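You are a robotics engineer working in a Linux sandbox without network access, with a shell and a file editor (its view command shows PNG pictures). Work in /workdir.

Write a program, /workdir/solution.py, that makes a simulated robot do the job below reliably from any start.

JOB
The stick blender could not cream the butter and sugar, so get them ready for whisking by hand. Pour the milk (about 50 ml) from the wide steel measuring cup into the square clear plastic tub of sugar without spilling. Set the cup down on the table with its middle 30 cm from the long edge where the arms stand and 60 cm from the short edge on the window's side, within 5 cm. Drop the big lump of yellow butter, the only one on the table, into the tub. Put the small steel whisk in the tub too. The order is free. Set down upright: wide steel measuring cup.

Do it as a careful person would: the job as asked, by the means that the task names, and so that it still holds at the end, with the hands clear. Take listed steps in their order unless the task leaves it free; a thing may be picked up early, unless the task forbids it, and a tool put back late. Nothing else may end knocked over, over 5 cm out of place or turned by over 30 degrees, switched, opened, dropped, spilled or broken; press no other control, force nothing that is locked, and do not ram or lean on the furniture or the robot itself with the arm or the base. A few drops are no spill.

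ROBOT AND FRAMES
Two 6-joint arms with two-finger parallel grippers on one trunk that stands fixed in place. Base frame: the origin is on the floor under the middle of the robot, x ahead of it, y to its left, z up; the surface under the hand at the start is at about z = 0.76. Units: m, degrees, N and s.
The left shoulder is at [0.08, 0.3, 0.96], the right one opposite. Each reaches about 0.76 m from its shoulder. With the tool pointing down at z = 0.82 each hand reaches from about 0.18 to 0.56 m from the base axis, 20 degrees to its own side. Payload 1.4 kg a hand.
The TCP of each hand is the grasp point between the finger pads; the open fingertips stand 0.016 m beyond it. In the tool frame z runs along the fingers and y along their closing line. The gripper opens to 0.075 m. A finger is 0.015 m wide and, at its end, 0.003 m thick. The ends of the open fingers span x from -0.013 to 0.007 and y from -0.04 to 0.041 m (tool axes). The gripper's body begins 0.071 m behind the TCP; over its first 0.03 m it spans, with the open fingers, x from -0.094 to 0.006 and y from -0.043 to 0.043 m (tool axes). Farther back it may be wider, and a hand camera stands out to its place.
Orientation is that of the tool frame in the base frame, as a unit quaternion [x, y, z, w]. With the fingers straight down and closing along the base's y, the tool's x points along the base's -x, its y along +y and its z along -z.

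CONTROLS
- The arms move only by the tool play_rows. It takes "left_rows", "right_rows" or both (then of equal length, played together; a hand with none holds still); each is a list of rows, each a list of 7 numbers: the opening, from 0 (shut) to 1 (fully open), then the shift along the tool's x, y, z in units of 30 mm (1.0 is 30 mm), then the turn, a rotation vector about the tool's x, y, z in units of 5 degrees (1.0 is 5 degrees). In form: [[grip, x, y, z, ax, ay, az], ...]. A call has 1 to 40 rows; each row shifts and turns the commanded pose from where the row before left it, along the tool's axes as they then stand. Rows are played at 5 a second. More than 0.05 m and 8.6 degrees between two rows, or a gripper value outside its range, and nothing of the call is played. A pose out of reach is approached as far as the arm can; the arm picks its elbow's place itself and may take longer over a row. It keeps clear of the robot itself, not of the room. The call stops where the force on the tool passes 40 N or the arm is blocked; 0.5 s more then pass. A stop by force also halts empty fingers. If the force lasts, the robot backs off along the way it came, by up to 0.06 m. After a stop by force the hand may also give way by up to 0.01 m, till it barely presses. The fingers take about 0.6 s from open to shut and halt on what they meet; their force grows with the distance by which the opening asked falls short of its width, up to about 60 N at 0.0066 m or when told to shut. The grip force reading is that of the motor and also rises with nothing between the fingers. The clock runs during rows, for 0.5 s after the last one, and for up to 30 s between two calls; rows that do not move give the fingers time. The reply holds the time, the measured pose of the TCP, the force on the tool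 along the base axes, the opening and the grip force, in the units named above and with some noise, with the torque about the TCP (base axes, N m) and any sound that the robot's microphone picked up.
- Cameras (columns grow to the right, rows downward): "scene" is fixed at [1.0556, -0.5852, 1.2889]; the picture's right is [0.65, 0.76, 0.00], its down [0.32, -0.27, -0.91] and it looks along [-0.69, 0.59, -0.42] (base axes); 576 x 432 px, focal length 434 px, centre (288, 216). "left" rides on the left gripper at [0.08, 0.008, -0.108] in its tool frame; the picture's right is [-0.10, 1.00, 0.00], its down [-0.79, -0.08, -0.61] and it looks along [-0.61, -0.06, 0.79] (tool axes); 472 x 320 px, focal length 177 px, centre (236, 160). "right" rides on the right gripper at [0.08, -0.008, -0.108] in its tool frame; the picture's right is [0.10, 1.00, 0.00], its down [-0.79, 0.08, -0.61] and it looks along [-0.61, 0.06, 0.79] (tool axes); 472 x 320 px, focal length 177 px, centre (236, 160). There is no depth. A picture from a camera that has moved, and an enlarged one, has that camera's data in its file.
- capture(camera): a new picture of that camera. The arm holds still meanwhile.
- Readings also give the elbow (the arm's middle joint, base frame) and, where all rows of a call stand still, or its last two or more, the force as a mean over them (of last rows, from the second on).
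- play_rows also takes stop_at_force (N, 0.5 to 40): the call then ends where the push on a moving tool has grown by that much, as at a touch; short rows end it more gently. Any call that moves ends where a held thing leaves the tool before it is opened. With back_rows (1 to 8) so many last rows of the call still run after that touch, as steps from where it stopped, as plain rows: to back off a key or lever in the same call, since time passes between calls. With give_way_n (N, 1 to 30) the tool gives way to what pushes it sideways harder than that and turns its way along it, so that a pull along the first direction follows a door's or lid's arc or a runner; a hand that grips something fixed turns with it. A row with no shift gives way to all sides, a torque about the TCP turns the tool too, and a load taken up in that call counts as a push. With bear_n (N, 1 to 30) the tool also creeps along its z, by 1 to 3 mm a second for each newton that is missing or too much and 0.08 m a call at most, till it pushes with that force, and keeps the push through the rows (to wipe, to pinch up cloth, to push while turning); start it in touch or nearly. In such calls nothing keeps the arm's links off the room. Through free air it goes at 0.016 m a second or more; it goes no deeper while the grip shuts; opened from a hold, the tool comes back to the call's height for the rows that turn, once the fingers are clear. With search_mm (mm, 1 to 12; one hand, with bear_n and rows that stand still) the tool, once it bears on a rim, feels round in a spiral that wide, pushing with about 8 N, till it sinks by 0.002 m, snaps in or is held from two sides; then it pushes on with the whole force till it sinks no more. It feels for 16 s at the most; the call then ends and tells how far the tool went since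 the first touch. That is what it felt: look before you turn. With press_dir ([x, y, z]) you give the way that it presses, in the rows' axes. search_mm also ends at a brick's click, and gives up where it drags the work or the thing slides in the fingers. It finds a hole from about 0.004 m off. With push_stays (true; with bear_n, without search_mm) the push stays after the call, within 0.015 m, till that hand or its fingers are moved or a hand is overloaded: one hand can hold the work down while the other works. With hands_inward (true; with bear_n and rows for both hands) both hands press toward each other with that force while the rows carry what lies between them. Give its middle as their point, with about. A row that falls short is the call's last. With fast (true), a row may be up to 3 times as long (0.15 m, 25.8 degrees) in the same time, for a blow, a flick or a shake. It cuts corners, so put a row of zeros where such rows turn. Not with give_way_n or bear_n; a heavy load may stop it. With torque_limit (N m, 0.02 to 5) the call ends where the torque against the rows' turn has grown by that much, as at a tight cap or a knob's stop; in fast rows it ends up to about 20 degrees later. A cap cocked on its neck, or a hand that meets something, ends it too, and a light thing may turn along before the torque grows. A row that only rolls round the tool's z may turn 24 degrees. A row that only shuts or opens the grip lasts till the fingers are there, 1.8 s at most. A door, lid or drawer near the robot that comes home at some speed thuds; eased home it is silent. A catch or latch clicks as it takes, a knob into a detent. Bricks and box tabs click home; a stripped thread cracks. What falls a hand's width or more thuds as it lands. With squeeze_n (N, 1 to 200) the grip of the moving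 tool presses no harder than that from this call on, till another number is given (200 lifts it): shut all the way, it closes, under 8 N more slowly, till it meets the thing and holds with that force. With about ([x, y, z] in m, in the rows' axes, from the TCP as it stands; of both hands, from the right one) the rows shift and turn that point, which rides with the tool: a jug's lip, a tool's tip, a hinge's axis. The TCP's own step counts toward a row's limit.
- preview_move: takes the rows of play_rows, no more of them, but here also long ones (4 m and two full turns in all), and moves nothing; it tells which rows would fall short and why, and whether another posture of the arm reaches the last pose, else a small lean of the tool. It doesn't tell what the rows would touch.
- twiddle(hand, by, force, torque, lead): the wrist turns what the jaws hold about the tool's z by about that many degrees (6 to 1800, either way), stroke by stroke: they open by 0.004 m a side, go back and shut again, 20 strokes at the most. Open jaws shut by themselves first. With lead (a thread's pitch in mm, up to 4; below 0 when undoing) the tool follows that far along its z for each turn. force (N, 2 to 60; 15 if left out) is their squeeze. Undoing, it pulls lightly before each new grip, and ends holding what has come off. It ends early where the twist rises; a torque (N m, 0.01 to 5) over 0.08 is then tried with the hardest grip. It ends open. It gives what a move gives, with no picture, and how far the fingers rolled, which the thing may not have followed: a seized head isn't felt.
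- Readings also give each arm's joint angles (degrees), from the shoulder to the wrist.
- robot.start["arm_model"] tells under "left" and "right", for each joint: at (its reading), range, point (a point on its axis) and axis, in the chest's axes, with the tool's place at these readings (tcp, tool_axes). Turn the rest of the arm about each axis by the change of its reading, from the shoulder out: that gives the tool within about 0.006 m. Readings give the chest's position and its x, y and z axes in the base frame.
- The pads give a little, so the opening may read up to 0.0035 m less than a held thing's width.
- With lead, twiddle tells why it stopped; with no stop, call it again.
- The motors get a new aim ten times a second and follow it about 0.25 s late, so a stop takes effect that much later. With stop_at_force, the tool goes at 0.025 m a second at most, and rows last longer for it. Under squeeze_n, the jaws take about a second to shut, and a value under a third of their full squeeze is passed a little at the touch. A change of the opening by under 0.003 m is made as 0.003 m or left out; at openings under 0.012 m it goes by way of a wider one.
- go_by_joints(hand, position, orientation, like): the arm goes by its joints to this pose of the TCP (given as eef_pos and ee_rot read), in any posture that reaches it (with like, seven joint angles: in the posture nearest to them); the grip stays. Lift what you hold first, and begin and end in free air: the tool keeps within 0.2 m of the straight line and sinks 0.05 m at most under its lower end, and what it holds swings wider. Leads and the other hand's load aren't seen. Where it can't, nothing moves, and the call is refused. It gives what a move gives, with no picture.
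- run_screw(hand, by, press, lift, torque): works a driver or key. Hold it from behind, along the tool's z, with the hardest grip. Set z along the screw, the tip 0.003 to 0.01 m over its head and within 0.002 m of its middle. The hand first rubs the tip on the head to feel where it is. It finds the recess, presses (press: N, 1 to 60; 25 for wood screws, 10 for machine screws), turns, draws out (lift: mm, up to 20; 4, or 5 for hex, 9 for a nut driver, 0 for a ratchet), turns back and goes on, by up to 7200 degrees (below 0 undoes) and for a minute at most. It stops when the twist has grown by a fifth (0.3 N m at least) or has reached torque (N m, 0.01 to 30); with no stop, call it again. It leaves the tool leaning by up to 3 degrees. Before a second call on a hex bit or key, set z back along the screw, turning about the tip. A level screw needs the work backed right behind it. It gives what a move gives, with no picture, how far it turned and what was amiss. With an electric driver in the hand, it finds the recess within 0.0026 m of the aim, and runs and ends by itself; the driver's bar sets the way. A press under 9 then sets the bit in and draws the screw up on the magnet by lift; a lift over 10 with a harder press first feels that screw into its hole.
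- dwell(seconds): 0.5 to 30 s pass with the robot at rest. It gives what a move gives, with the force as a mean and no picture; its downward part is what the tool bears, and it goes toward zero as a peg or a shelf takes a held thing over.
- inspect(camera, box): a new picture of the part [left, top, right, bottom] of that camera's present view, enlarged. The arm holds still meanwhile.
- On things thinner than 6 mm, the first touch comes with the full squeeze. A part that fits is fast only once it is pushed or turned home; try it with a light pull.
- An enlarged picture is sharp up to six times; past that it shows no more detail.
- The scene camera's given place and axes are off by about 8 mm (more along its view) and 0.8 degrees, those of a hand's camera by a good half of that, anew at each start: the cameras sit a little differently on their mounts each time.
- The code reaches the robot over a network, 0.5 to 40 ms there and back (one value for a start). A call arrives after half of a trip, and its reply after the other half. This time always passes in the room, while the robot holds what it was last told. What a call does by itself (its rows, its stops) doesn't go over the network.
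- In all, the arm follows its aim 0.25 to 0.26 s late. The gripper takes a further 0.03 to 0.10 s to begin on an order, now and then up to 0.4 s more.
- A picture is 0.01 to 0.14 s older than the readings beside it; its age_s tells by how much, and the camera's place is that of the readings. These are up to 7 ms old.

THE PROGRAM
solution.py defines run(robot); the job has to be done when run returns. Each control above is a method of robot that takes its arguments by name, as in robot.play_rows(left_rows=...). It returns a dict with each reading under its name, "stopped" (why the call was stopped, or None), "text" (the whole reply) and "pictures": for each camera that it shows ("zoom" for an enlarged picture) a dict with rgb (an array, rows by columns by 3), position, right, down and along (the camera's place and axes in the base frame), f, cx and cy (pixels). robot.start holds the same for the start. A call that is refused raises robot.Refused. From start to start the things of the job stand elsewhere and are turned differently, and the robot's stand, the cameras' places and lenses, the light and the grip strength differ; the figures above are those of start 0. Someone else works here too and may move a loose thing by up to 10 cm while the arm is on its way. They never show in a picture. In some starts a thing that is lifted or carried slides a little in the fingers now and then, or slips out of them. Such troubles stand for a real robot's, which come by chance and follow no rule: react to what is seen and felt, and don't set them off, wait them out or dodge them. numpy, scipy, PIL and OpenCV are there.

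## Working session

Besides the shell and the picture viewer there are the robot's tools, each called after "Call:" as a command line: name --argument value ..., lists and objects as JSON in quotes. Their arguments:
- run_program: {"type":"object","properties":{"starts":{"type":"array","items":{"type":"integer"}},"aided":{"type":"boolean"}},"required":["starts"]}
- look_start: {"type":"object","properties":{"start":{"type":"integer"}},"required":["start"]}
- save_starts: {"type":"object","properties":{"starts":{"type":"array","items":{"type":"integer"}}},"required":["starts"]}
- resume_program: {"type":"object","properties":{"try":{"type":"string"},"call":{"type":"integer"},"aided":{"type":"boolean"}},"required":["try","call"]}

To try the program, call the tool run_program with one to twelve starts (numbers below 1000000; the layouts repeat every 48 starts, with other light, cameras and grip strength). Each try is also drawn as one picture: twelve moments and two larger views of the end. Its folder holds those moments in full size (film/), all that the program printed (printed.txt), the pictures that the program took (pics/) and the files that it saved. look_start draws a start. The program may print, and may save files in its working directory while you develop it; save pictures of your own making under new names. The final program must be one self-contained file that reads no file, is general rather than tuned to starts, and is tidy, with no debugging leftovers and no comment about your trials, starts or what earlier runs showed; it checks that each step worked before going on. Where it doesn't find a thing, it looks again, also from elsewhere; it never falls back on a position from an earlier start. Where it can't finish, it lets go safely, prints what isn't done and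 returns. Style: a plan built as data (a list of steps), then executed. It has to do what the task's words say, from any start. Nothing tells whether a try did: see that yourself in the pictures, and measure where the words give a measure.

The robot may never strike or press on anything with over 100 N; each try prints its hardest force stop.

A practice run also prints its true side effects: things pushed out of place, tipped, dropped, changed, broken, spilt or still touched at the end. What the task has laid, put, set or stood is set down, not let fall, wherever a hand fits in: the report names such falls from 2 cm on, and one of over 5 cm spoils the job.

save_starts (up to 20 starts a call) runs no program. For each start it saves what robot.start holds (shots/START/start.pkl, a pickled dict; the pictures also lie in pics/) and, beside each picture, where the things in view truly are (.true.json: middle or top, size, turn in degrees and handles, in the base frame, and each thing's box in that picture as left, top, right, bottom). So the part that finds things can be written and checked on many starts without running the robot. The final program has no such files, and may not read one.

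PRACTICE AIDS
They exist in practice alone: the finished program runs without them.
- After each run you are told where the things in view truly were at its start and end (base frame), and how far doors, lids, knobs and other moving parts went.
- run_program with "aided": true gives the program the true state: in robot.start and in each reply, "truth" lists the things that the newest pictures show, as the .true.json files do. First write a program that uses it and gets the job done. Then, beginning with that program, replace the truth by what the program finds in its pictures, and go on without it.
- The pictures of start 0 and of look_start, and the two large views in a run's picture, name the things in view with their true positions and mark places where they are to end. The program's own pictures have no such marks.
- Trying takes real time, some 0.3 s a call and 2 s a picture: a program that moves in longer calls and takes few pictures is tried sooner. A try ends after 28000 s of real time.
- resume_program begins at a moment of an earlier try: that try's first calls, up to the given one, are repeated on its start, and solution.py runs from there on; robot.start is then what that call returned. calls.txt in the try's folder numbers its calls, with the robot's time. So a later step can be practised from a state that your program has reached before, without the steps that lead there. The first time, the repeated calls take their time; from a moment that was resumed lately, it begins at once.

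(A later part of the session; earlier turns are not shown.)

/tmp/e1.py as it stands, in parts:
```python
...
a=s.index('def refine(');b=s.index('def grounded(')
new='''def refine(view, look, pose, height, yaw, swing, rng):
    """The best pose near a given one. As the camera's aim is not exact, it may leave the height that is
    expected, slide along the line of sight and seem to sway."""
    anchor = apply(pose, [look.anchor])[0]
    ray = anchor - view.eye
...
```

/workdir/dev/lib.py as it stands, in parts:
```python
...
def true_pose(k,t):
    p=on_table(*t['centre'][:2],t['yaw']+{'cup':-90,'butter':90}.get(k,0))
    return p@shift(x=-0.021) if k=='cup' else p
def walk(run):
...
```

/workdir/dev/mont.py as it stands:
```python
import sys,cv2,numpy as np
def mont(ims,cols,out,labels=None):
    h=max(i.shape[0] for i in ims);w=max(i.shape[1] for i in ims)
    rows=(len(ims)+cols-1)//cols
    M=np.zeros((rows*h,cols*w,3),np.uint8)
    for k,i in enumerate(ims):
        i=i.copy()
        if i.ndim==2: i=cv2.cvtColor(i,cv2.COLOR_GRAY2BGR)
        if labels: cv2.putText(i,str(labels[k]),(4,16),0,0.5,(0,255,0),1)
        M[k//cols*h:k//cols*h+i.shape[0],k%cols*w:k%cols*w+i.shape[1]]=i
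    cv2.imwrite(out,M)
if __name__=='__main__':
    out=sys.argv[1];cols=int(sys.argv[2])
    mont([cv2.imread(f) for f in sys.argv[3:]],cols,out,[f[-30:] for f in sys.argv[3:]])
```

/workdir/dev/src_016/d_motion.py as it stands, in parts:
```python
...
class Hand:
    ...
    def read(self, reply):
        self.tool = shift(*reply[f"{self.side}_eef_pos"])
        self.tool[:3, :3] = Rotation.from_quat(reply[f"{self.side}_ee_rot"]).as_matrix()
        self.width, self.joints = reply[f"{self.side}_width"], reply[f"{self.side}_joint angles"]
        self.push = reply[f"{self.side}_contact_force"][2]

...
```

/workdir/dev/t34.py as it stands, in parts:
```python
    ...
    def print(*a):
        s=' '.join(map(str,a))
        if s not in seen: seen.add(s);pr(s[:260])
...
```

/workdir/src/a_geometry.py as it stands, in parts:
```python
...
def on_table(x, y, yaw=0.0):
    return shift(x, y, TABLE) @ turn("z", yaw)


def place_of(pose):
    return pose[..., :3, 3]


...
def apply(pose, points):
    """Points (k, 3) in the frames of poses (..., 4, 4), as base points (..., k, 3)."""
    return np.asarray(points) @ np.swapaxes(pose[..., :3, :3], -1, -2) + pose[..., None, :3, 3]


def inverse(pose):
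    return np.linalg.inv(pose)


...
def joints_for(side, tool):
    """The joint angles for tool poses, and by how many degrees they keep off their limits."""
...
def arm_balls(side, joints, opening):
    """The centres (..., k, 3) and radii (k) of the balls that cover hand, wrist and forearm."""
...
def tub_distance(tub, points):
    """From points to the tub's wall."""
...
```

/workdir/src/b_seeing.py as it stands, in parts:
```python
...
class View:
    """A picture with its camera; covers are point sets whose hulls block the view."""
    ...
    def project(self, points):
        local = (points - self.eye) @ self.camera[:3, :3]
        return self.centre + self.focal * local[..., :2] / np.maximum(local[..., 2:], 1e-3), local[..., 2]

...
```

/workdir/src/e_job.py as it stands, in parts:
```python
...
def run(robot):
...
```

Call:
run_program --starts '[36,132,180,38,26,27]' --aided true

```text
start 36: the program ran to its end; ended at 298 s after 259 calls; force stops 0; side effects: none; picture: runs/018_start36/film.png
truly, at the start (base frame, m): butter piece middle [0.209, 0.178, 0.789], turned 35.0 degrees; clear plastic tub middle [0.455, 0.326, 0.831], turned -43.0 degrees; wide steel measuring cup middle [0.321, 0.388, 0.808], turned -84.0 degrees; baking table top [0.445, 0.573, 0.76], turned -45.0 degrees; small steel whisk middle [0.457, -0.03, 0.782], turned 92.0 degrees; sponge middle [0.601, -0.106, 0.776]; salt mill plunger middle [0.578, 0.437, 0.878], slid to -0.0 (shut 0.0, open 0.016); steel salt mill middle [0.578, 0.437, 0.812], turned -45.0 degrees; strawberry middle [0.654, 0.449, 0.781], turned 78.0 degrees; strawberry middle [0.656, 0.483, 0.78], turned -25.0 degrees; strawberry middle [0.683, 0.414, 0.781], turned 53.0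 degrees; strawberry middle [0.676, 0.465, 0.797], turned 5.0 degrees; strawberry middle [0.683, 0.44, 0.784], turned 116.0 degrees; green flour bag middle [0.457, 0.674, 0.872]; strawberry middle [0.721, 0.406, 0.78], turned -89.0 degrees; teal dish middle [0.708, 0.461, 0.781], turned -45.0 degrees
truly, at the end (base frame, m): butter piece middle [0.481, 0.317, 0.797], turned 79.0 degrees; clear plastic tub middle [0.458, 0.322, 0.831], turned -50.0 degrees; wide steel measuring cup middle [0.321, 0.388, 0.808], turned -84.0 degrees; baking table top [0.445, 0.573, 0.76], turned -45.0 degrees; small steel whisk middle [0.508, 0.004, 0.782], turned 74.0 degrees; salt mill plunger middle [0.578, 0.437, 0.878], slid to -0.0 (shut 0.0, open 0.016); steel salt mill middle [0.578, 0.437, 0.812], turned -45.0 degrees; green flour bag middle [0.457, 0.674, 0.872]; strawberry middle [0.654, 0.449, 0.781], turned 78.0 degrees; strawberry middle [0.656, 0.483, 0.78], turned -25.0 degrees; strawberry middle [0.676, 0.465, 0.797], turned 5.0 degrees
truly, parts that move: salt mill plunger slides from 0 (shut) to 16 (open) mm: -0 at the start, -0 to -0 on the way, -0 at the end; dial turns from 0 (shut) to 355 (open) degrees: 0 at the start, 0 to 0 on the way, 0 at the end; kitchen scale tare button slides from 0 (shut) to 2 (open) mm: -0 at the start, -0 to -0 on the way, -0 at the end
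drop the butter into the tub: no hand can take the butter where it is
drop the butter into the tub: no hand can take the butter where it is
All done.

start 132: the program ran to its end; ended at 273 s after 239 calls; force stops 0; side effects: tub was pushed out of place; picture: runs/018_start132/film.png
truly, at the start (base frame, m): butter piece middle [0.209, 0.178, 0.789], turned 35.0 degrees; clear plastic tub middle [0.455, 0.326, 0.831], turned -43.0 degrees; wide steel measuring cup middle [0.321, 0.388, 0.808], turned -84.0 degrees; baking table top [0.445, 0.573, 0.76], turned -45.0 degrees; small steel whisk middle [0.457, -0.03, 0.782], turned 92.0 degrees; sponge middle [0.601, -0.106, 0.776]; salt mill plunger middle [0.578, 0.437, 0.878], slid to -0.0 (shut 0.0, open 0.016); steel salt mill middle [0.578, 0.437, 0.812], turned -45.0 degrees; strawberry middle [0.654, 0.449, 0.781], turned 78.0 degrees; strawberry middle [0.656, 0.483, 0.78], turned -25.0 degrees; strawberry middle [0.676, 0.465, 0.797], turned 5.0 degrees; green flour bag middle [0.457, 0.674, 0.872]; strawberry middle [0.697, 0.493, 0.805], turned -159.0 degrees; teal dish middle [0.708, 0.461, 0.781], turned -45.0 degrees
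truly, at the end (base frame, m): butter piece middle [0.521, 0.362, 0.804], turned 100.0 degrees; clear plastic tub middle [0.501, 0.368, 0.831], turned -51.0 degrees; wide steel measuring cup middle [0.321, 0.388, 0.808], turned -84.0 degrees; baking table top [0.445, 0.573, 0.76], turned -45.0 degrees; small steel whisk middle [0.514, -0.009, 0.782], turned 74.0 degrees; salt mill plunger middle [0.578, 0.437, 0.878], slid to -0.0 (shut 0.0, open 0.016); steel salt mill middle [0.578, 0.437, 0.812], turned -45.0 degrees; green flour bag middle [0.457, 0.674, 0.872]; strawberry middle [0.654, 0.449, 0.781], turned 78.0 degrees; strawberry middle [0.656, 0.483, 0.78], turned -25.0 degrees; strawberry middle [0.676, 0.465, 0.797], turned 5.0 degrees
truly, parts that move: salt mill plunger slides from 0 (shut) to 16 (open) mm: -0 at the start, -0 to -0 on the way, -0 at the end; dial turns from 0 (shut) to 355 (open) degrees: 0 at the start, 0 to 0 on the way, 0 at the end; kitchen scale tare button slides from 0 (shut) to 2 (open) mm: -0 at the start, -0 to -0 on the way, -0 at the end; egg box lid turns from 0 (shut) to 150 (open) degrees: -0 at the start, -0 to -0 on the way, -0 at the end
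drop the butter into the tub: no hand can take the butter where it is
All done.

start 180: the program ran to its end; ended at 104 s after 95 calls; force stops 0; side effects: none; picture: runs/018_start180/film.png
truly, at the start (base frame, m): butter piece middle [0.209, 0.178, 0.789], turned 35.0 degrees; clear plastic tub middle [0.455, 0.326, 0.831], turned -43.0 degrees; wide steel measuring cup middle [0.321, 0.388, 0.808], turned -84.0 degrees; baking table top [0.445, 0.573, 0.76], turned -45.0 degrees; small steel whisk middle [0.457, -0.03, 0.782], turned 92.0 degrees; sponge middle [0.601, -0.106, 0.776]; salt mill plunger middle [0.578, 0.437, 0.878], slid to -0.0 (shut 0.0, open 0.016); steel salt mill middle [0.578, 0.437, 0.812], turned -45.0 degrees; green flour bag middle [0.457, 0.674, 0.872]
truly, at the end (base frame, m): butter piece middle [0.472, 0.365, 0.795], turned 32.0 degrees; clear plastic tub middle [0.483, 0.358, 0.831], turned -42.0 degrees; wide steel measuring cup middle [0.321, 0.388, 0.808], turned -84.0 degrees; baking table top [0.445, 0.573, 0.76], turned -45.0 degrees; small steel whisk middle [0.457, -0.03, 0.782], turned 92.0 degrees; salt mill plunger middle [0.578, 0.437, 0.878], slid to -0.0 (shut 0.0, open 0.016); steel salt mill middle [0.578, 0.437, 0.812], turned -45.0 degrees; green flour bag middle [0.457, 0.674, 0.872]; strawberry middle [0.654, 0.449, 0.781], turned 78.0 degrees; strawberry middle [0.656, 0.483, 0.78], turned -25.0 degrees
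truly, parts that move: salt mill plunger slides from 0 (shut) to 16 (open) mm: -0 at the start, -0 to -0 on the way, -0 at the end; dial turns from 0 (shut) to 355 (open) degrees: 0 at the start, 0 to 0 on the way, 0 at the end; kitchen scale tare button slides from 0 (shut) to 2 (open) mm: -0 at the start, -0 to -0 on the way, -0 at the end; egg box lid turns from 0 (shut) to 150 (open) degrees: -0 at the start, -0 to -0 on the way, -0 at the end
All done.

start 38: the program ran to its end; ended at 92 s after 86 calls; force stops 0; side effects: none; picture: runs/018_start38/film.png
truly, at the start (base frame, m): butter piece middle [0.469, -0.149, 0.789], turned 146.0 degrees; clear plastic tub middle [0.701, -0.175, 0.831], turned 81.0 degrees; wide steel measuring cup middle [0.474, -0.023, 0.808], turned 151.0 degrees; small steel whisk middle [0.435, -0.395, 0.783], turned -35.0 degrees; sponge middle [0.45, -0.55, 0.776]; kitchen scale tare button middle [0.659, 0.315, 0.779], slid to -0.0 (shut 0.0, open 0.002); kitchen scale middle [0.745, 0.37, 0.769], turned -90.0 degrees; dial middle [0.66, 0.6, 0.808], turned to 0.0 degrees (shut 0.0, open 355.0); kitchen timer middle [0.66, 0.6, 0.777], turned -90.0 degrees; salt mill plunger middle [0.818, -0.149, 0.878], slid to -0.0 (shut 0.0, open 0.016)
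truly, at the end (base frame, m): butter piece middle [0.7, -0.189, 0.805], turned 79.0 degrees; clear plastic tub middle [0.701, -0.175, 0.831], turned 81.0 degrees; wide steel measuring cup middle [0.474, -0.023, 0.808], turned 151.0 degrees; baking table top [0.82, 0.04, 0.76], turned -90.0 degrees; small steel whisk middle [0.435, -0.395, 0.783], turned -35.0 degrees; salt mill plunger middle [0.818, -0.149, 0.878], slid to -0.0 (shut 0.0, open 0.016); steel salt mill middle [0.818, -0.149, 0.812], turned -90.0 degrees; strawberry middle [0.876, -0.24, 0.781], turned 8.0 degrees; strawberry middle [0.88, -0.196, 0.781], turned 33.0 degrees; strawberry middle [0.894, -0.222, 0.784], turned 71.0 degrees; strawberry middle [0.906, -0.199, 0.797], turned -40.0 degrees; strawberry middle [0.897, -0.272, 0.78], turned -134.0 degrees; strawberry middle [0.906, -0.172, 0.78], turned -70.0 degrees; strawberry middle [0.914, -0.251, 0.784], turned -62.0 degrees; strawberry middle [0.927, -0.225, 0.804], turned 44.0 degrees; strawberry middle [0.917, -0.286, 0.788], turned -168.0 degrees
truly, parts that move: kitchen scale tare button slides from 0 (shut) to 2 (open) mm: -0 at the start, -0 to -0 on the way, -0 at the end; dial turns from 0 (shut) to 355 (open) degrees: 0 at the start, 0 to 0 on the way, 0 at the end; salt mill plunger slides from 0 (shut) to 16 (open) mm: -0 at the start, -0 to -0 on the way, -0 at the end
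All done.

start 26: the program ran to its end; ended at 132 s after 125 calls; force stops 0; side effects: none; picture: runs/018_start26/film.png
truly, at the start (base frame, m): butter piece middle [0.375, -0.084, 0.789], turned 73.0 degrees; clear plastic tub middle [0.621, -0.189, 0.831], turned -4.0 degrees; wide steel measuring cup middle [0.461, 0.071, 0.808], turned -146.0 degrees; baking table top [0.77, 0.09, 0.76], turned -90.0 degrees; small steel whisk middle [0.427, -0.33, 0.783], turned 23.0 degrees; sponge middle [0.4, -0.5, 0.776]; kitchen scale tare button middle [0.609, 0.365, 0.779], slid to -0.0 (shut 0.0, open 0.002); kitchen scale middle [0.695, 0.42, 0.769], turned -90.0 degrees; large glass mixing bowl middle [0.704, -0.517, 0.813], turned -90.0 degrees; steel serving spoon middle [0.752, -0.51, 0.833], turned -173.0 degrees; dial middle [0.61, 0.65, 0.808], turned to 0.0 degrees (shut 0.0, open 355.0); salt mill plunger middle [0.768, -0.099, 0.878], slid to -0.0 (shut 0.0, open 0.016); kitchen timer middle [0.61, 0.65, 0.777], turned -90.0 degrees; steel salt mill middle [0.768, -0.099, 0.812], turned -90.0 degrees
truly, at the end (base frame, m): butter piece middle [0.641, -0.202, 0.805], turned 106.0 degrees; clear plastic tub middle [0.621, -0.189, 0.831], turned -4.0 degrees; wide steel measuring cup middle [0.461, 0.071, 0.808], turned -146.0 degrees; baking table top [0.77, 0.09, 0.76], turned -90.0 degrees; small steel whisk middle [0.427, -0.33, 0.783], turned 23.0 degrees; sponge middle [0.4, -0.5, 0.776]; kitchen scale tare button middle [0.609, 0.365, 0.779], slid to -0.0 (shut 0.0, open 0.002)
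truly, parts that move: kitchen scale tare button slides from 0 (shut) to 2 (open) mm: -0 at the start, -0 to -0 on the way, -0 at the end; dial turns from 0 (shut) to 355 (open) degrees: 0 at the start, 0 to 0 on the way, 0 at the end; salt mill plunger slides from 0 (shut) to 16 (open) mm: -0 at the start, -0 to -0 on the way, -0 at the end
drop the butter into the tub: the right hand stopped: stopped in row 6 (right hand): the held thing left the tool; the commanded pose is now the measured one
All done.

start 27: the program ran to its end; ended at 148 s after 141 calls; force stops 0; side effects: none; picture: runs/018_start27/film.png
truly, at the start (base frame, m): butter piece middle [0.36, -0.074, 0.789], turned 174.0 degrees; clear plastic tub middle [0.525, -0.168, 0.831], turned 130.0 degrees; wide steel measuring cup middle [0.38, 0.043, 0.808], turned 87.0 degrees; baking table top [0.77, 0.04, 0.76], turned -90.0 degrees; small steel whisk middle [0.403, -0.384, 0.783], turned 55.0 degrees; kitchen scale tare button middle [0.609, 0.315, 0.779], slid to -0.0 (shut 0.0, open 0.002); sponge middle [0.4, -0.55, 0.776]; kitchen scale middle [0.695, 0.37, 0.769], turned -90.0 degrees; dial middle [0.61, 0.6, 0.808], turned to 0.0 degrees (shut 0.0, open 355.0); kitchen timer middle [0.61, 0.6, 0.777], turned -90.0 degrees; salt mill plunger middle [0.768, -0.149, 0.878], slid to -0.0 (shut 0.0, open 0.016); steel salt mill middle [0.768, -0.149, 0.812], turned -90.0 degrees; large glass mixing bowl middle [0.704, -0.567, 0.813], turned -90.0 degrees; steel serving spoon middle [0.752, -0.56, 0.833], turned -173.0 degrees; strawberry middle [0.826, -0.24, 0.781], turned 8.0 degrees; silicone spatula middle [0.74, 0.6, 0.766], turned -90.0 degrees
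truly, at the end (base frame, m): butter piece middle [0.515, -0.155, 0.8], turned -137.0 degrees; clear plastic tub middle [0.525, -0.168, 0.831], turned 130.0 degrees; wide steel measuring cup middle [0.38, 0.043, 0.808], turned 87.0 degrees; baking table top [0.77, 0.04, 0.76], turned -90.0 degrees; small steel whisk middle [0.403, -0.384, 0.783], turned 55.0 degrees; sponge middle [0.4, -0.55, 0.776]; kitchen scale tare button middle [0.609, 0.315, 0.779], slid to -0.0 (shut 0.0, open 0.002); dial middle [0.61, 0.6, 0.808], turned to 0.0 degrees (shut 0.0, open 355.0)
truly, parts that move: kitchen scale tare button slides from 0 (shut) to 2 (open) mm: -0 at the start, -0 to -0 on the way, -0 at the end; dial turns from 0 (shut) to 355 (open) degrees: 0 at the start, 0 to 0 on the way, 0 at the end; salt mill plunger slides from 0 (shut) to 16 (open) mm: -0 at the start, -0 to -0 on the way, -0 at the end
All done.
```

```bash
cd /workdir; for s in 36 132 180 38 26 27; do echo "== $s"; grep -v "  sight" runs/018_start$s/dev.txt | cut -c1-150 | head -34; done
```

```text
== 36
36 t25 FOUND tub [ 3 21  0  0] butter [10  3  0 -2] cup [ 9 -2  0 -2] whisk [  3 -10   0   1]
44 t38 GOAL [0.213, 0.527, 0.76] heading 44.5 corner [0.221, 0.826] err [-568.  -17.]
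46 t43 GOAL [0.23, 0.493, 0.76] heading 44.5 corner [0.209, 0.79] err [-551.  -51.]
49 t51 ABOVE left 0.0 [ 0.  0. 40.] true [-246. -148.  -42.]
52 t54 look_at butter left [-0.3 -0.2 -0.9] [-1.   0.1  0.3] ok
55 t59 close_in butter False GONE
58 t62 look_at butter left [-0.  -0.5 -0.9] [-0.  -0.9  0.5] ok
59 t65 TRUE close_in butter take tub [0.455, 0.326, 0.831] -> [0.452, 0.321, 0.835] -43.0 5
61 t67 TRUE close_in butter take tub [0.452, 0.321, 0.835] -> [0.456, 0.325, 0.831] -44.0 0
61 t67 close_in butter False GONE
65 t74 look_at whisk right [ 0.3  0.  -0.9] [-0.9  0.  -0.3] ok
70 t81 close_in whisk False GONE
73 t82 look_at whisk right [ 0.3  0.  -0.9] [-0.9  0.  -0.3] ok
77 t87 close_in whisk True step [ 0. -4.  5.] err [ -3 -14   0   0]
86 t100 grasp whisk ok 0.0154 off [-1.  2.  0.]
94 t109 lower whisk tool-target [4. 3. 1.]
132 t158 FOUND butter [ 9 -2  0 -1]
142 t162 CHECK butter_is_in_tub False
144 t162 ABOVE left 0.0 [ 0.  0. 40.] true [-247. -147.  -42.]
147 t166 look_at butter left [-0.3 -0.2 -0.9] [-1.   0.1  0.3] ok
151 t172 close_in butter False GONE
154 t176 look_at butter left [-0.  -0.5 -0.9] [-0.  -0.9  0.5] ok
155 t178 TRUE close_in butter take tub [0.456, 0.325, 0.831] -> [0.453, 0.322, 0.834] -45.0 3
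156 t179 TRUE close_in butter take tub [0.453, 0.322, 0.834] -> [0.444, 0.319, 0.838] -47.0 11
159 t182 TRUE close_in butter take tub [0.444, 0.319, 0.839] -> [0.458, 0.322, 0.831] -50.0 0
159 t182 close_in butter False GONE
199 t229 FOUND butter [ 8 -1  0 -2]
209 t234 CHECK butter_is_in_tub False
211 t234 ABOVE left 0.0 [ 0.  0. 40.] true [-249. -144.  -42.]
214 t238 look_at butter left [-0.3 -0.2 -0.9] [-1.   0.1  0.3] ok
216 t240 close_in butter False step [-12.  -2. -16.] err [ 0 -7 -3  4]
221 t251 grasp butter ok 0.0356 off [-2. -0.  3.]
227 t259 lower butter tool-target [-1.  3. -0.]
232 t264 look_at butter left [ 0.  0. -1.] [-1.  0. -0.] ok
== 132
37 t25 FOUND tub [15  5  0  0] butter [19  0  0 -3] cup [16 -3  0 -4] whisk [ 12 -13   0   1]
45 t38 GOAL [0.229, 0.53, 0.76] heading 44.0 corner [0.233, 0.822] err [-552.  -14.]
47 t45 GOAL [0.219, 0.515, 0.76] heading 44.0 corner [0.215, 0.819] err [-562.  -29.]
51 t55 ABOVE left 0.0 [ 0.  0. 40.] true [-246. -148.  -42.]
54 t59 look_at butter left [ 0.  -0.3 -1. ] [-1. -0. -0.] ok
58 t64 close_in butter False GONE
61 t68 look_at butter left [-0.  -0.5 -0.9] [-0.  -0.9  0.5] ok
62 t71 TRUE close_in butter take tub [0.455, 0.326, 0.831] -> [0.455, 0.317, 0.837] -43.0 7
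63 t71 close_in butter False step [-6. -7. -6.] err [  0   0 -17  -2]
64 t72 TRUE grasp butter take tub [0.455, 0.317, 0.837] -> [0.454, 0.309, 0.841] -44.0 13
65 t75 TRUE grasp butter take tub [0.454, 0.309, 0.841] -> [0.436, 0.316, 0.839] -51.0 52
65 t75 !! grasp butter take left hand out of reach, approached as far as the arm can row 9 (row 9: the arm would meet the robot's body; short by 0.004
67 t78 TRUE grasp butter take butter [0.208, 0.179, 0.789] -> [0.202, 0.188, 0.789] 34.0 0
68 t80 TRUE grasp butter take tub [0.436, 0.316, 0.839] -> [0.501, 0.368, 0.831] -51.0 0
68 t80 !! grasp butter take left hand out of reach, approached as far as the arm can row 7 (row 7: the arm would meet the robot's body; short by 0.006
76 t88 grasp butter FAILED 0.075
79 t90 look_at butter left [ 0.2 -0.5 -0.8] [-0.1 -0.9  0.5] ok
83 t95 close_in butter False GONE
87 t102 look_at whisk right [ 0.3  0.  -0.9] [-0.9  0.  -0.3] ok
90 t106 close_in whisk False step [-1. -7.  6.] err [-3 -3  0  1]
99 t118 grasp whisk ok 0.0162 off [-1. -1. -0.]
106 t127 lower whisk tool-target [4. 3. 0.]
147 t175 FOUND butter [19  2  0  0]
153 t175 TUB MOVED [12  6  0 -1]
162 t181 CHECK butter_is_in_tub False
164 t181 ABOVE left 0.0 [ 0.  0. 40.] true [-300. -181.  -42.]
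167 t185 look_at butter left [-0.3 -0.2 -0.9] [-1.   0.1  0.3] ok
171 t190 close_in butter False GONE
210 t236 FOUND butter [20  2  0 -1]
213 t241 look_at butter left [-0.3 -0.2 -0.9] [-1.   0.1  0.3] ok
216 t245 close_in butter True step [0. 0. 0.] err [ 9 -9  7  3]
220 t252 TRUE grasp butter take butter [0.201, 0.187, 0.789] -> [0.204, 0.191, 0.791] 39.0 11
221 t255 grasp butter ok 0.0315 off [ 3. -4. -6.]
222 t255 choose drop 0.95
== 180
37 t25 FOUND tub [-3 12  0 -1] butter [ 7 -3  0 -3] cup [ 6 -7  0 -4] whisk [ -3 -12   0   1]
45 t38 GOAL [0.215, 0.53, 0.76] heading 44.2 corner [0.224, 0.83] err [-566.  -14.]
47 t44 GOAL [0.232, 0.494, 0.76] heading 44.2 corner [0.211, 0.792] err [-549.  -50.]
51 t55 ABOVE left 0.0 [ 0.  0. 40.] true [-246. -148.  -42.]
54 t59 look_at butter left [ 0.3  0.2 -0.9] [ 1.  -0.1  0.3] ok
57 t63 close_in butter False GONE
60 t67 look_at butter left [-0.2  0.5 -0.8] [0.1 0.9 0.5] AGAIN
63 t69 look_at butter left [ 0.   0.5 -0.9] [0.  0.9 0.5] ok
64 t71 TRUE close_in butter take tub [0.455, 0.326, 0.831] -> [0.449, 0.319, 0.836] -43.0 7
65 t72 TRUE close_in butter take tub [0.449, 0.319, 0.836] -> [0.445, 0.315, 0.838] -44.0 11
67 t74 close_in butter False step [-5. -8. -3.] err [-3 -1  3 -3]
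68 t75 TRUE grasp butter take tub [0.442, 0.315, 0.839] -> [0.449, 0.309, 0.844] -45.0 24
69 t76 TRUE grasp butter take tub [0.449, 0.309, 0.844] -> [0.443, 0.312, 0.844] -42.0 29
71 t80 TRUE grasp butter take tub [0.443, 0.312, 0.844] -> [0.435, 0.305, 0.841] -42.0 46
73 t85 TRUE grasp butter take tub [0.434, 0.304, 0.841] -> [0.483, 0.358, 0.831] -42.0 0
73 t85 grasp butter ok 0.0473 off [ 1.  2. -2.]
77 t85 TUB MOVED [-2 12  0 -3]
77 t85 choose drop 1.0
79 t90 at tub butter true-believed [  1.  -4. -11.] from tub [-6.  6. 56.] tilt 49
82 t93 at tub butter true-believed [  1.  -3. -10.] from tub [-4.  8. 15.] tilt 49
83 t94 !! drop_butter - heard thud
88 t101 ABOVE left 1.0 [ 5.  9. 40.] true [-11.   7. -36.]
96 t104 CHECK butter_is_in_tub True
96 t104 END cup-goal [-460. -156.] axis [-439. -154.] tilt 0 butter [-11.   7. -36.] whisk [ -26. -388.  -49.]
96 t104 cpu 27
== 38
39 t25 FOUND tub [-6 -5  0 -2] butter [ -6 -11   0  -4] cup [ 6  0  0 -5] whisk [-34 -48   0  -3]
47 t38 GOAL [0.632, 0.13, 0.76] heading 0.0 corner [0.332, 0.73] err [ 2. 30.]
49 t42 GOAL [0.632, 0.125, 0.76] heading 0.0 corner [0.332, 0.725] err [ 2. 25.]
53 t48 ABOVE right 0.0 [ 0.  0. 40.] true [-232.   26.  -42.]
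56 t51 look_at butter right [ 0.3  0.  -1. ] [-1.   0.  -0.3] ok
59 t55 close_in butter False step [-2.  3. -2.] err [-6  3 -5  1]
65 t66 grasp butter ok 0.035 off [1. 0. 5.]
66 t66 choose drop 0.8
68 t72 at tub butter true-believed [ 1. -1. -1.] from tub [-10.  -4.  66.] tilt 42
72 t76 at tub butter true-believed [ 1. -2. -1.] from tub [-5. -6. 25.] tilt 42
73 t77 !! drop_butter - heard thud
78 t85 ABOVE right 1.0 [  3. -11.  40.] true [ -1. -14. -26.]
87 t92 CHECK butter_is_in_tub True
87 t92 END cup-goal [-156. -123.] axis [-166. -141.] tilt 0 butter [ -1. -14. -26.] whisk [-266. -220.  -48.]
87 t92 cpu 25
== 26
38 t24 FOUND tub [-5 -8  0 -6] butter [ 1  2  0 -4] cup [ 7  2  0 -8] whisk [-31 -22   0 160]
46 t37 GOAL [0.581, 0.193, 0.76] heading 0.0 corner [0.281, 0.793] err [ 1. 43.]
48 t41 GOAL [0.581, 0.166, 0.76] heading 0.0 corner [0.281, 0.766] err [ 1. 16.]
52 t47 ABOVE right 0.0 [ 0.  0. 40.] true [-246.  105.  -42.]
55 t50 look_at butter right [ 0.  0. -1.] [-1.  0. -0.] ok
57 t52 close_in butter False step [-1. -2.  1.] err [-12  -3   7  -6]
63 t63 TRUE grasp butter take butter [0.375, -0.084, 0.789] -> [0.375, -0.091, 0.789] 79.0 0
64 t65 grasp butter ok 0.0316 off [ 0. -1. -5.]
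65 t65 choose drop 0.94
66 t68 STOP drop_butter - None stopped in row 6 (right hand): the held thing left the tool;
79 t79 CHECK butter_is_in_tub False
81 t79 ABOVE right 0.0 [ 0.  0. 40.] true [-260.   90.  -42.]
98 t96 FOUND butter [-3  4  0 -7]
101 t101 look_at butter right [ 0.  0. -1.] [-1.  0. -0.] ok
103 t103 close_in butter False step [-0. -2.  1.] err [-11  -5   6  -3]
106 t110 TRUE grasp butter take butter [0.361, -0.099, 0.789] -> [0.361, -0.104, 0.789] 91.0 0
107 t113 grasp butter ok 0.0322 off [ 0.  1. -8.]
108 t113 choose drop 0.95
110 t117 at tub butter true-believed [6. 5. 8.] from tub [-9. -4. 71.] tilt 37
114 t121 at tub butter true-believed [6. 5. 8.] from tub [ 2. -3. 34.] tilt 38
115 t122 !! drop_butter - heard thud
120 t129 ABOVE right 1.0 [-1. -6. 41.] true [ 20. -13. -26.]
126 t132 CHECK butter_is_in_tub True
126 t132 END cup-goal [-119.  -79.] axis [-107.  -96.] tilt 0 butter [ 20. -13. -26.] whisk [-194. -141.  -48.]
126 t132 cpu 31
== 27
86 t68 FOUND tub [ 4 -7  0 -3] butter [-6  5  0 -2] cup [ 4  0  0 -3] whisk [-7 -2  0 -2]
94 t84 GOAL [0.584, 0.12, 0.76] heading 0.0 corner [0.284, 0.72] err [ 4. 20.]
96 t88 GOAL [0.584, 0.107, 0.76] heading 0.0 corner [0.284, 0.707] err [4. 7.]
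100 t95 ABOVE right 0.0 [ 0.  0. 40.] true [-165.   94.  -42.]
104 t101 look_at butter left [-0.3  0.  -1. ] [ 1.  -0.  -0.3] ok
105 t103 TRUE close_in butter take butter [0.36, -0.074, 0.789] -> [0.311, -0.097, 0.789] 176.0 0
109 t108 close_in butter False GONE
115 t111 look_at butter left [-0.3  0.  -1. ] [ 1.  -0.  -0.3] ok
118 t114 close_in butter False step [-3. -1. -0.] err [ 1 -5  2 -5]
123 t125 grasp butter ok 0.034 off [-3.  1. -1.]
124 t125 choose drop 0.88
126 t130 at tub butter true-believed [-5.  6. -0.] from tub [-6. -1. 69.] tilt 54
130 t134 at tub butter true-believed [-5.  7. -1.] from tub [-3.  1. 23.] tilt 53
131 t136 !! drop_butter - heard thud
136 t145 ABOVE right 0.8 [ 3.  2. 40.] true [-10.  13. -31.]
142 t148 CHECK butter_is_in_tub True
142 t148 END cup-goal [-200.  -57.] axis [-221.  -56.] tilt 0 butter [-10.  13. -31.] whisk [-122. -216.  -48.]
142 t148 cpu 53
```

```bash
cd /workdir; cat > dev/t67.py <<'E'
exec(open('dev/lib.py').read())
ims=[];lab=[]
for run,idx in(('runs/018_start36',(58,60,158)),('runs/018_start132',(61,63,65)),('runs/018_start180',(63,66,69))):
    for i,n,k,o,S in walk(run):
        if i+1 in idx or i in idx and 0:
            q=np.array(o['left_joint angles']) if 'left_joint angles' in o else None
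            tub=true_pose('tub',S['T']['tub']);J,sp=joints_for('left',S['tool']['left']);c,r=arm_balls('left',J,.066);d=tub_distance(tub,c)-r;b=d.argmin()
            print(run[9:],i,n,k['tag'][:16],'tcp',(place_of(S['tool']['left'])*1000).round(),'z',S['tool']['left'][:3,2].round(2).tolist(),'J',J.round(),'q',q,'near',b,len(d),round(d[b]*1000),(c[b]*1000).round())
        if n=='capture' and k['tag'].startswith(('measure_corner','look_down_on - measure','survey')) and k['camera']=='left' and i>38:
            v=View(o['pictures']['left']);im=v.rgb[...,::-1].astype('u1').copy();C=on_table(-.368,.693,45)
            for t in np.arange(0,1.35,.02):
                for p in((0,-t,0),(min(t,.9),0,0)):
                    u,z=v.project(apply(C,[p])[0])
                    if z>.05: cv2.circle(im,tuple(np.clip(u,-999,9999).astype(int).tolist()),1,(0,255,0),-1)
            if 'survey' not in k['tag'] or i>=42: ims.append(im);lab.append(f'{run[9:]} {i}');print(i,k['tag'],'eye in table',(apply(inverse(C),[v.eye])[0]*1000).round(),joints_for('left',S['tool']['left'])[0].round())
ims+=[cv2.resize(cv2.imread(f),(472,354)) for f in sorted(glob.glob('runs/018_start180/film/*'))[6:9]]
mont(ims,3,'v/a.png',lab+['']*3)
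E
python3 dev/t67.py; ls runs/018_start180/film
```

```text
43 survey - eye in table [  29. -274.  362.] [119.  17. -21.  81. -15.  48.]
45 look_down_on - measure_corner eye in table [ 155. -121.  176.] [124.  53. -41.  50.  30. -44.]
start36 57 inspect look_at butter t tcp [286. 205. 892.] z [-0.44, -0.21, -0.87] J [ -7.  28.  12.  75. -16. -29.] q None near 21 33 13 [371. 276. 915.]
start36 59 capture close_in butter  tcp [250. 191. 826.] z [-0.34, -0.25, -0.91] J [-10.  24.  34.  51. -18. -35.] q None near 28 33 7 [394. 242. 941.]
start36 157 capture close_in butter  tcp [221. 194. 831.] z [-0.36, -0.27, -0.89] J [ -9.  19.  41.  50. -19. -38.] q None near 28 33 12 [365. 252. 941.]
44 survey - eye in table [  36. -276.  363.] [118.  16. -21.  82. -15.  48.]
46 look_down_on - measure_corner eye in table [  88. -125.  145.] [129.  48. -24.  28.  16. -19.]
start132 60 inspect look_at butter t tcp [283. 212. 891.] z [-0.42, -0.25, -0.87] J [ -5.  26.  15.  74. -16. -31.] q None near 21 33 9 [362. 289. 914.]
start132 62 capture close_in butter  tcp [261. 189. 822.] z [-0.31, -0.27, -0.91] J [ -9.  25.  32.  49. -18. -35.] q None near 28 33 3 [401. 243. 940.]
start132 64 play_rows grasp butter tak tcp [190. 184. 778.] z [-0.41, -0.28, -0.87] J [-12.  28.  48.  36. -21. -41.] q [ 12.2  28.2   0.  137.7  35.5  69.2  40.6] near 28 33 16 [341. 239. 881.]
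44 survey - eye in table [  33. -276.  363.] [118.  17. -22.  82. -15.  48.]
46 look_down_on - measure_corner eye in table [  77. -117.  145.] [130.  52. -30.  31.  16. -19.]
start180 62 inspect look_at butter t tcp [283. 230. 891.] z [-0.43, -0.25, -0.87] J [ -2.  26.  15.  74. -15. -27.] q None near 21 33 0 [363. 307. 914.]
start180 65 play_rows close_in butter  tcp [224. 193. 830.] z [-0.36, -0.29, -0.89] J [ -8.  20.  40.  50. -20. -38.] q [  8.5  19.6   0.  130.   49.7  70.5  38.4] near 28 33 5 [368. 254. 940.]
start180 68 play_rows grasp butter tak tcp [214. 184. 819.] z [-0.41, -0.27, -0.87] J [-11.  23.  40.  48. -20. -39.] q [ 11.3  23.    0.  130.2  48.5  70.   39.4] near 28 33 4 [365. 239. 922.]
00_0s.png
01_12s.png
02_22s.png
03_38s.png
04_50s.png
05_61s.png
06_73s.png
07_85s.png
08_90s.png
09_98s.png
10_104s.png
11_104s.png
```

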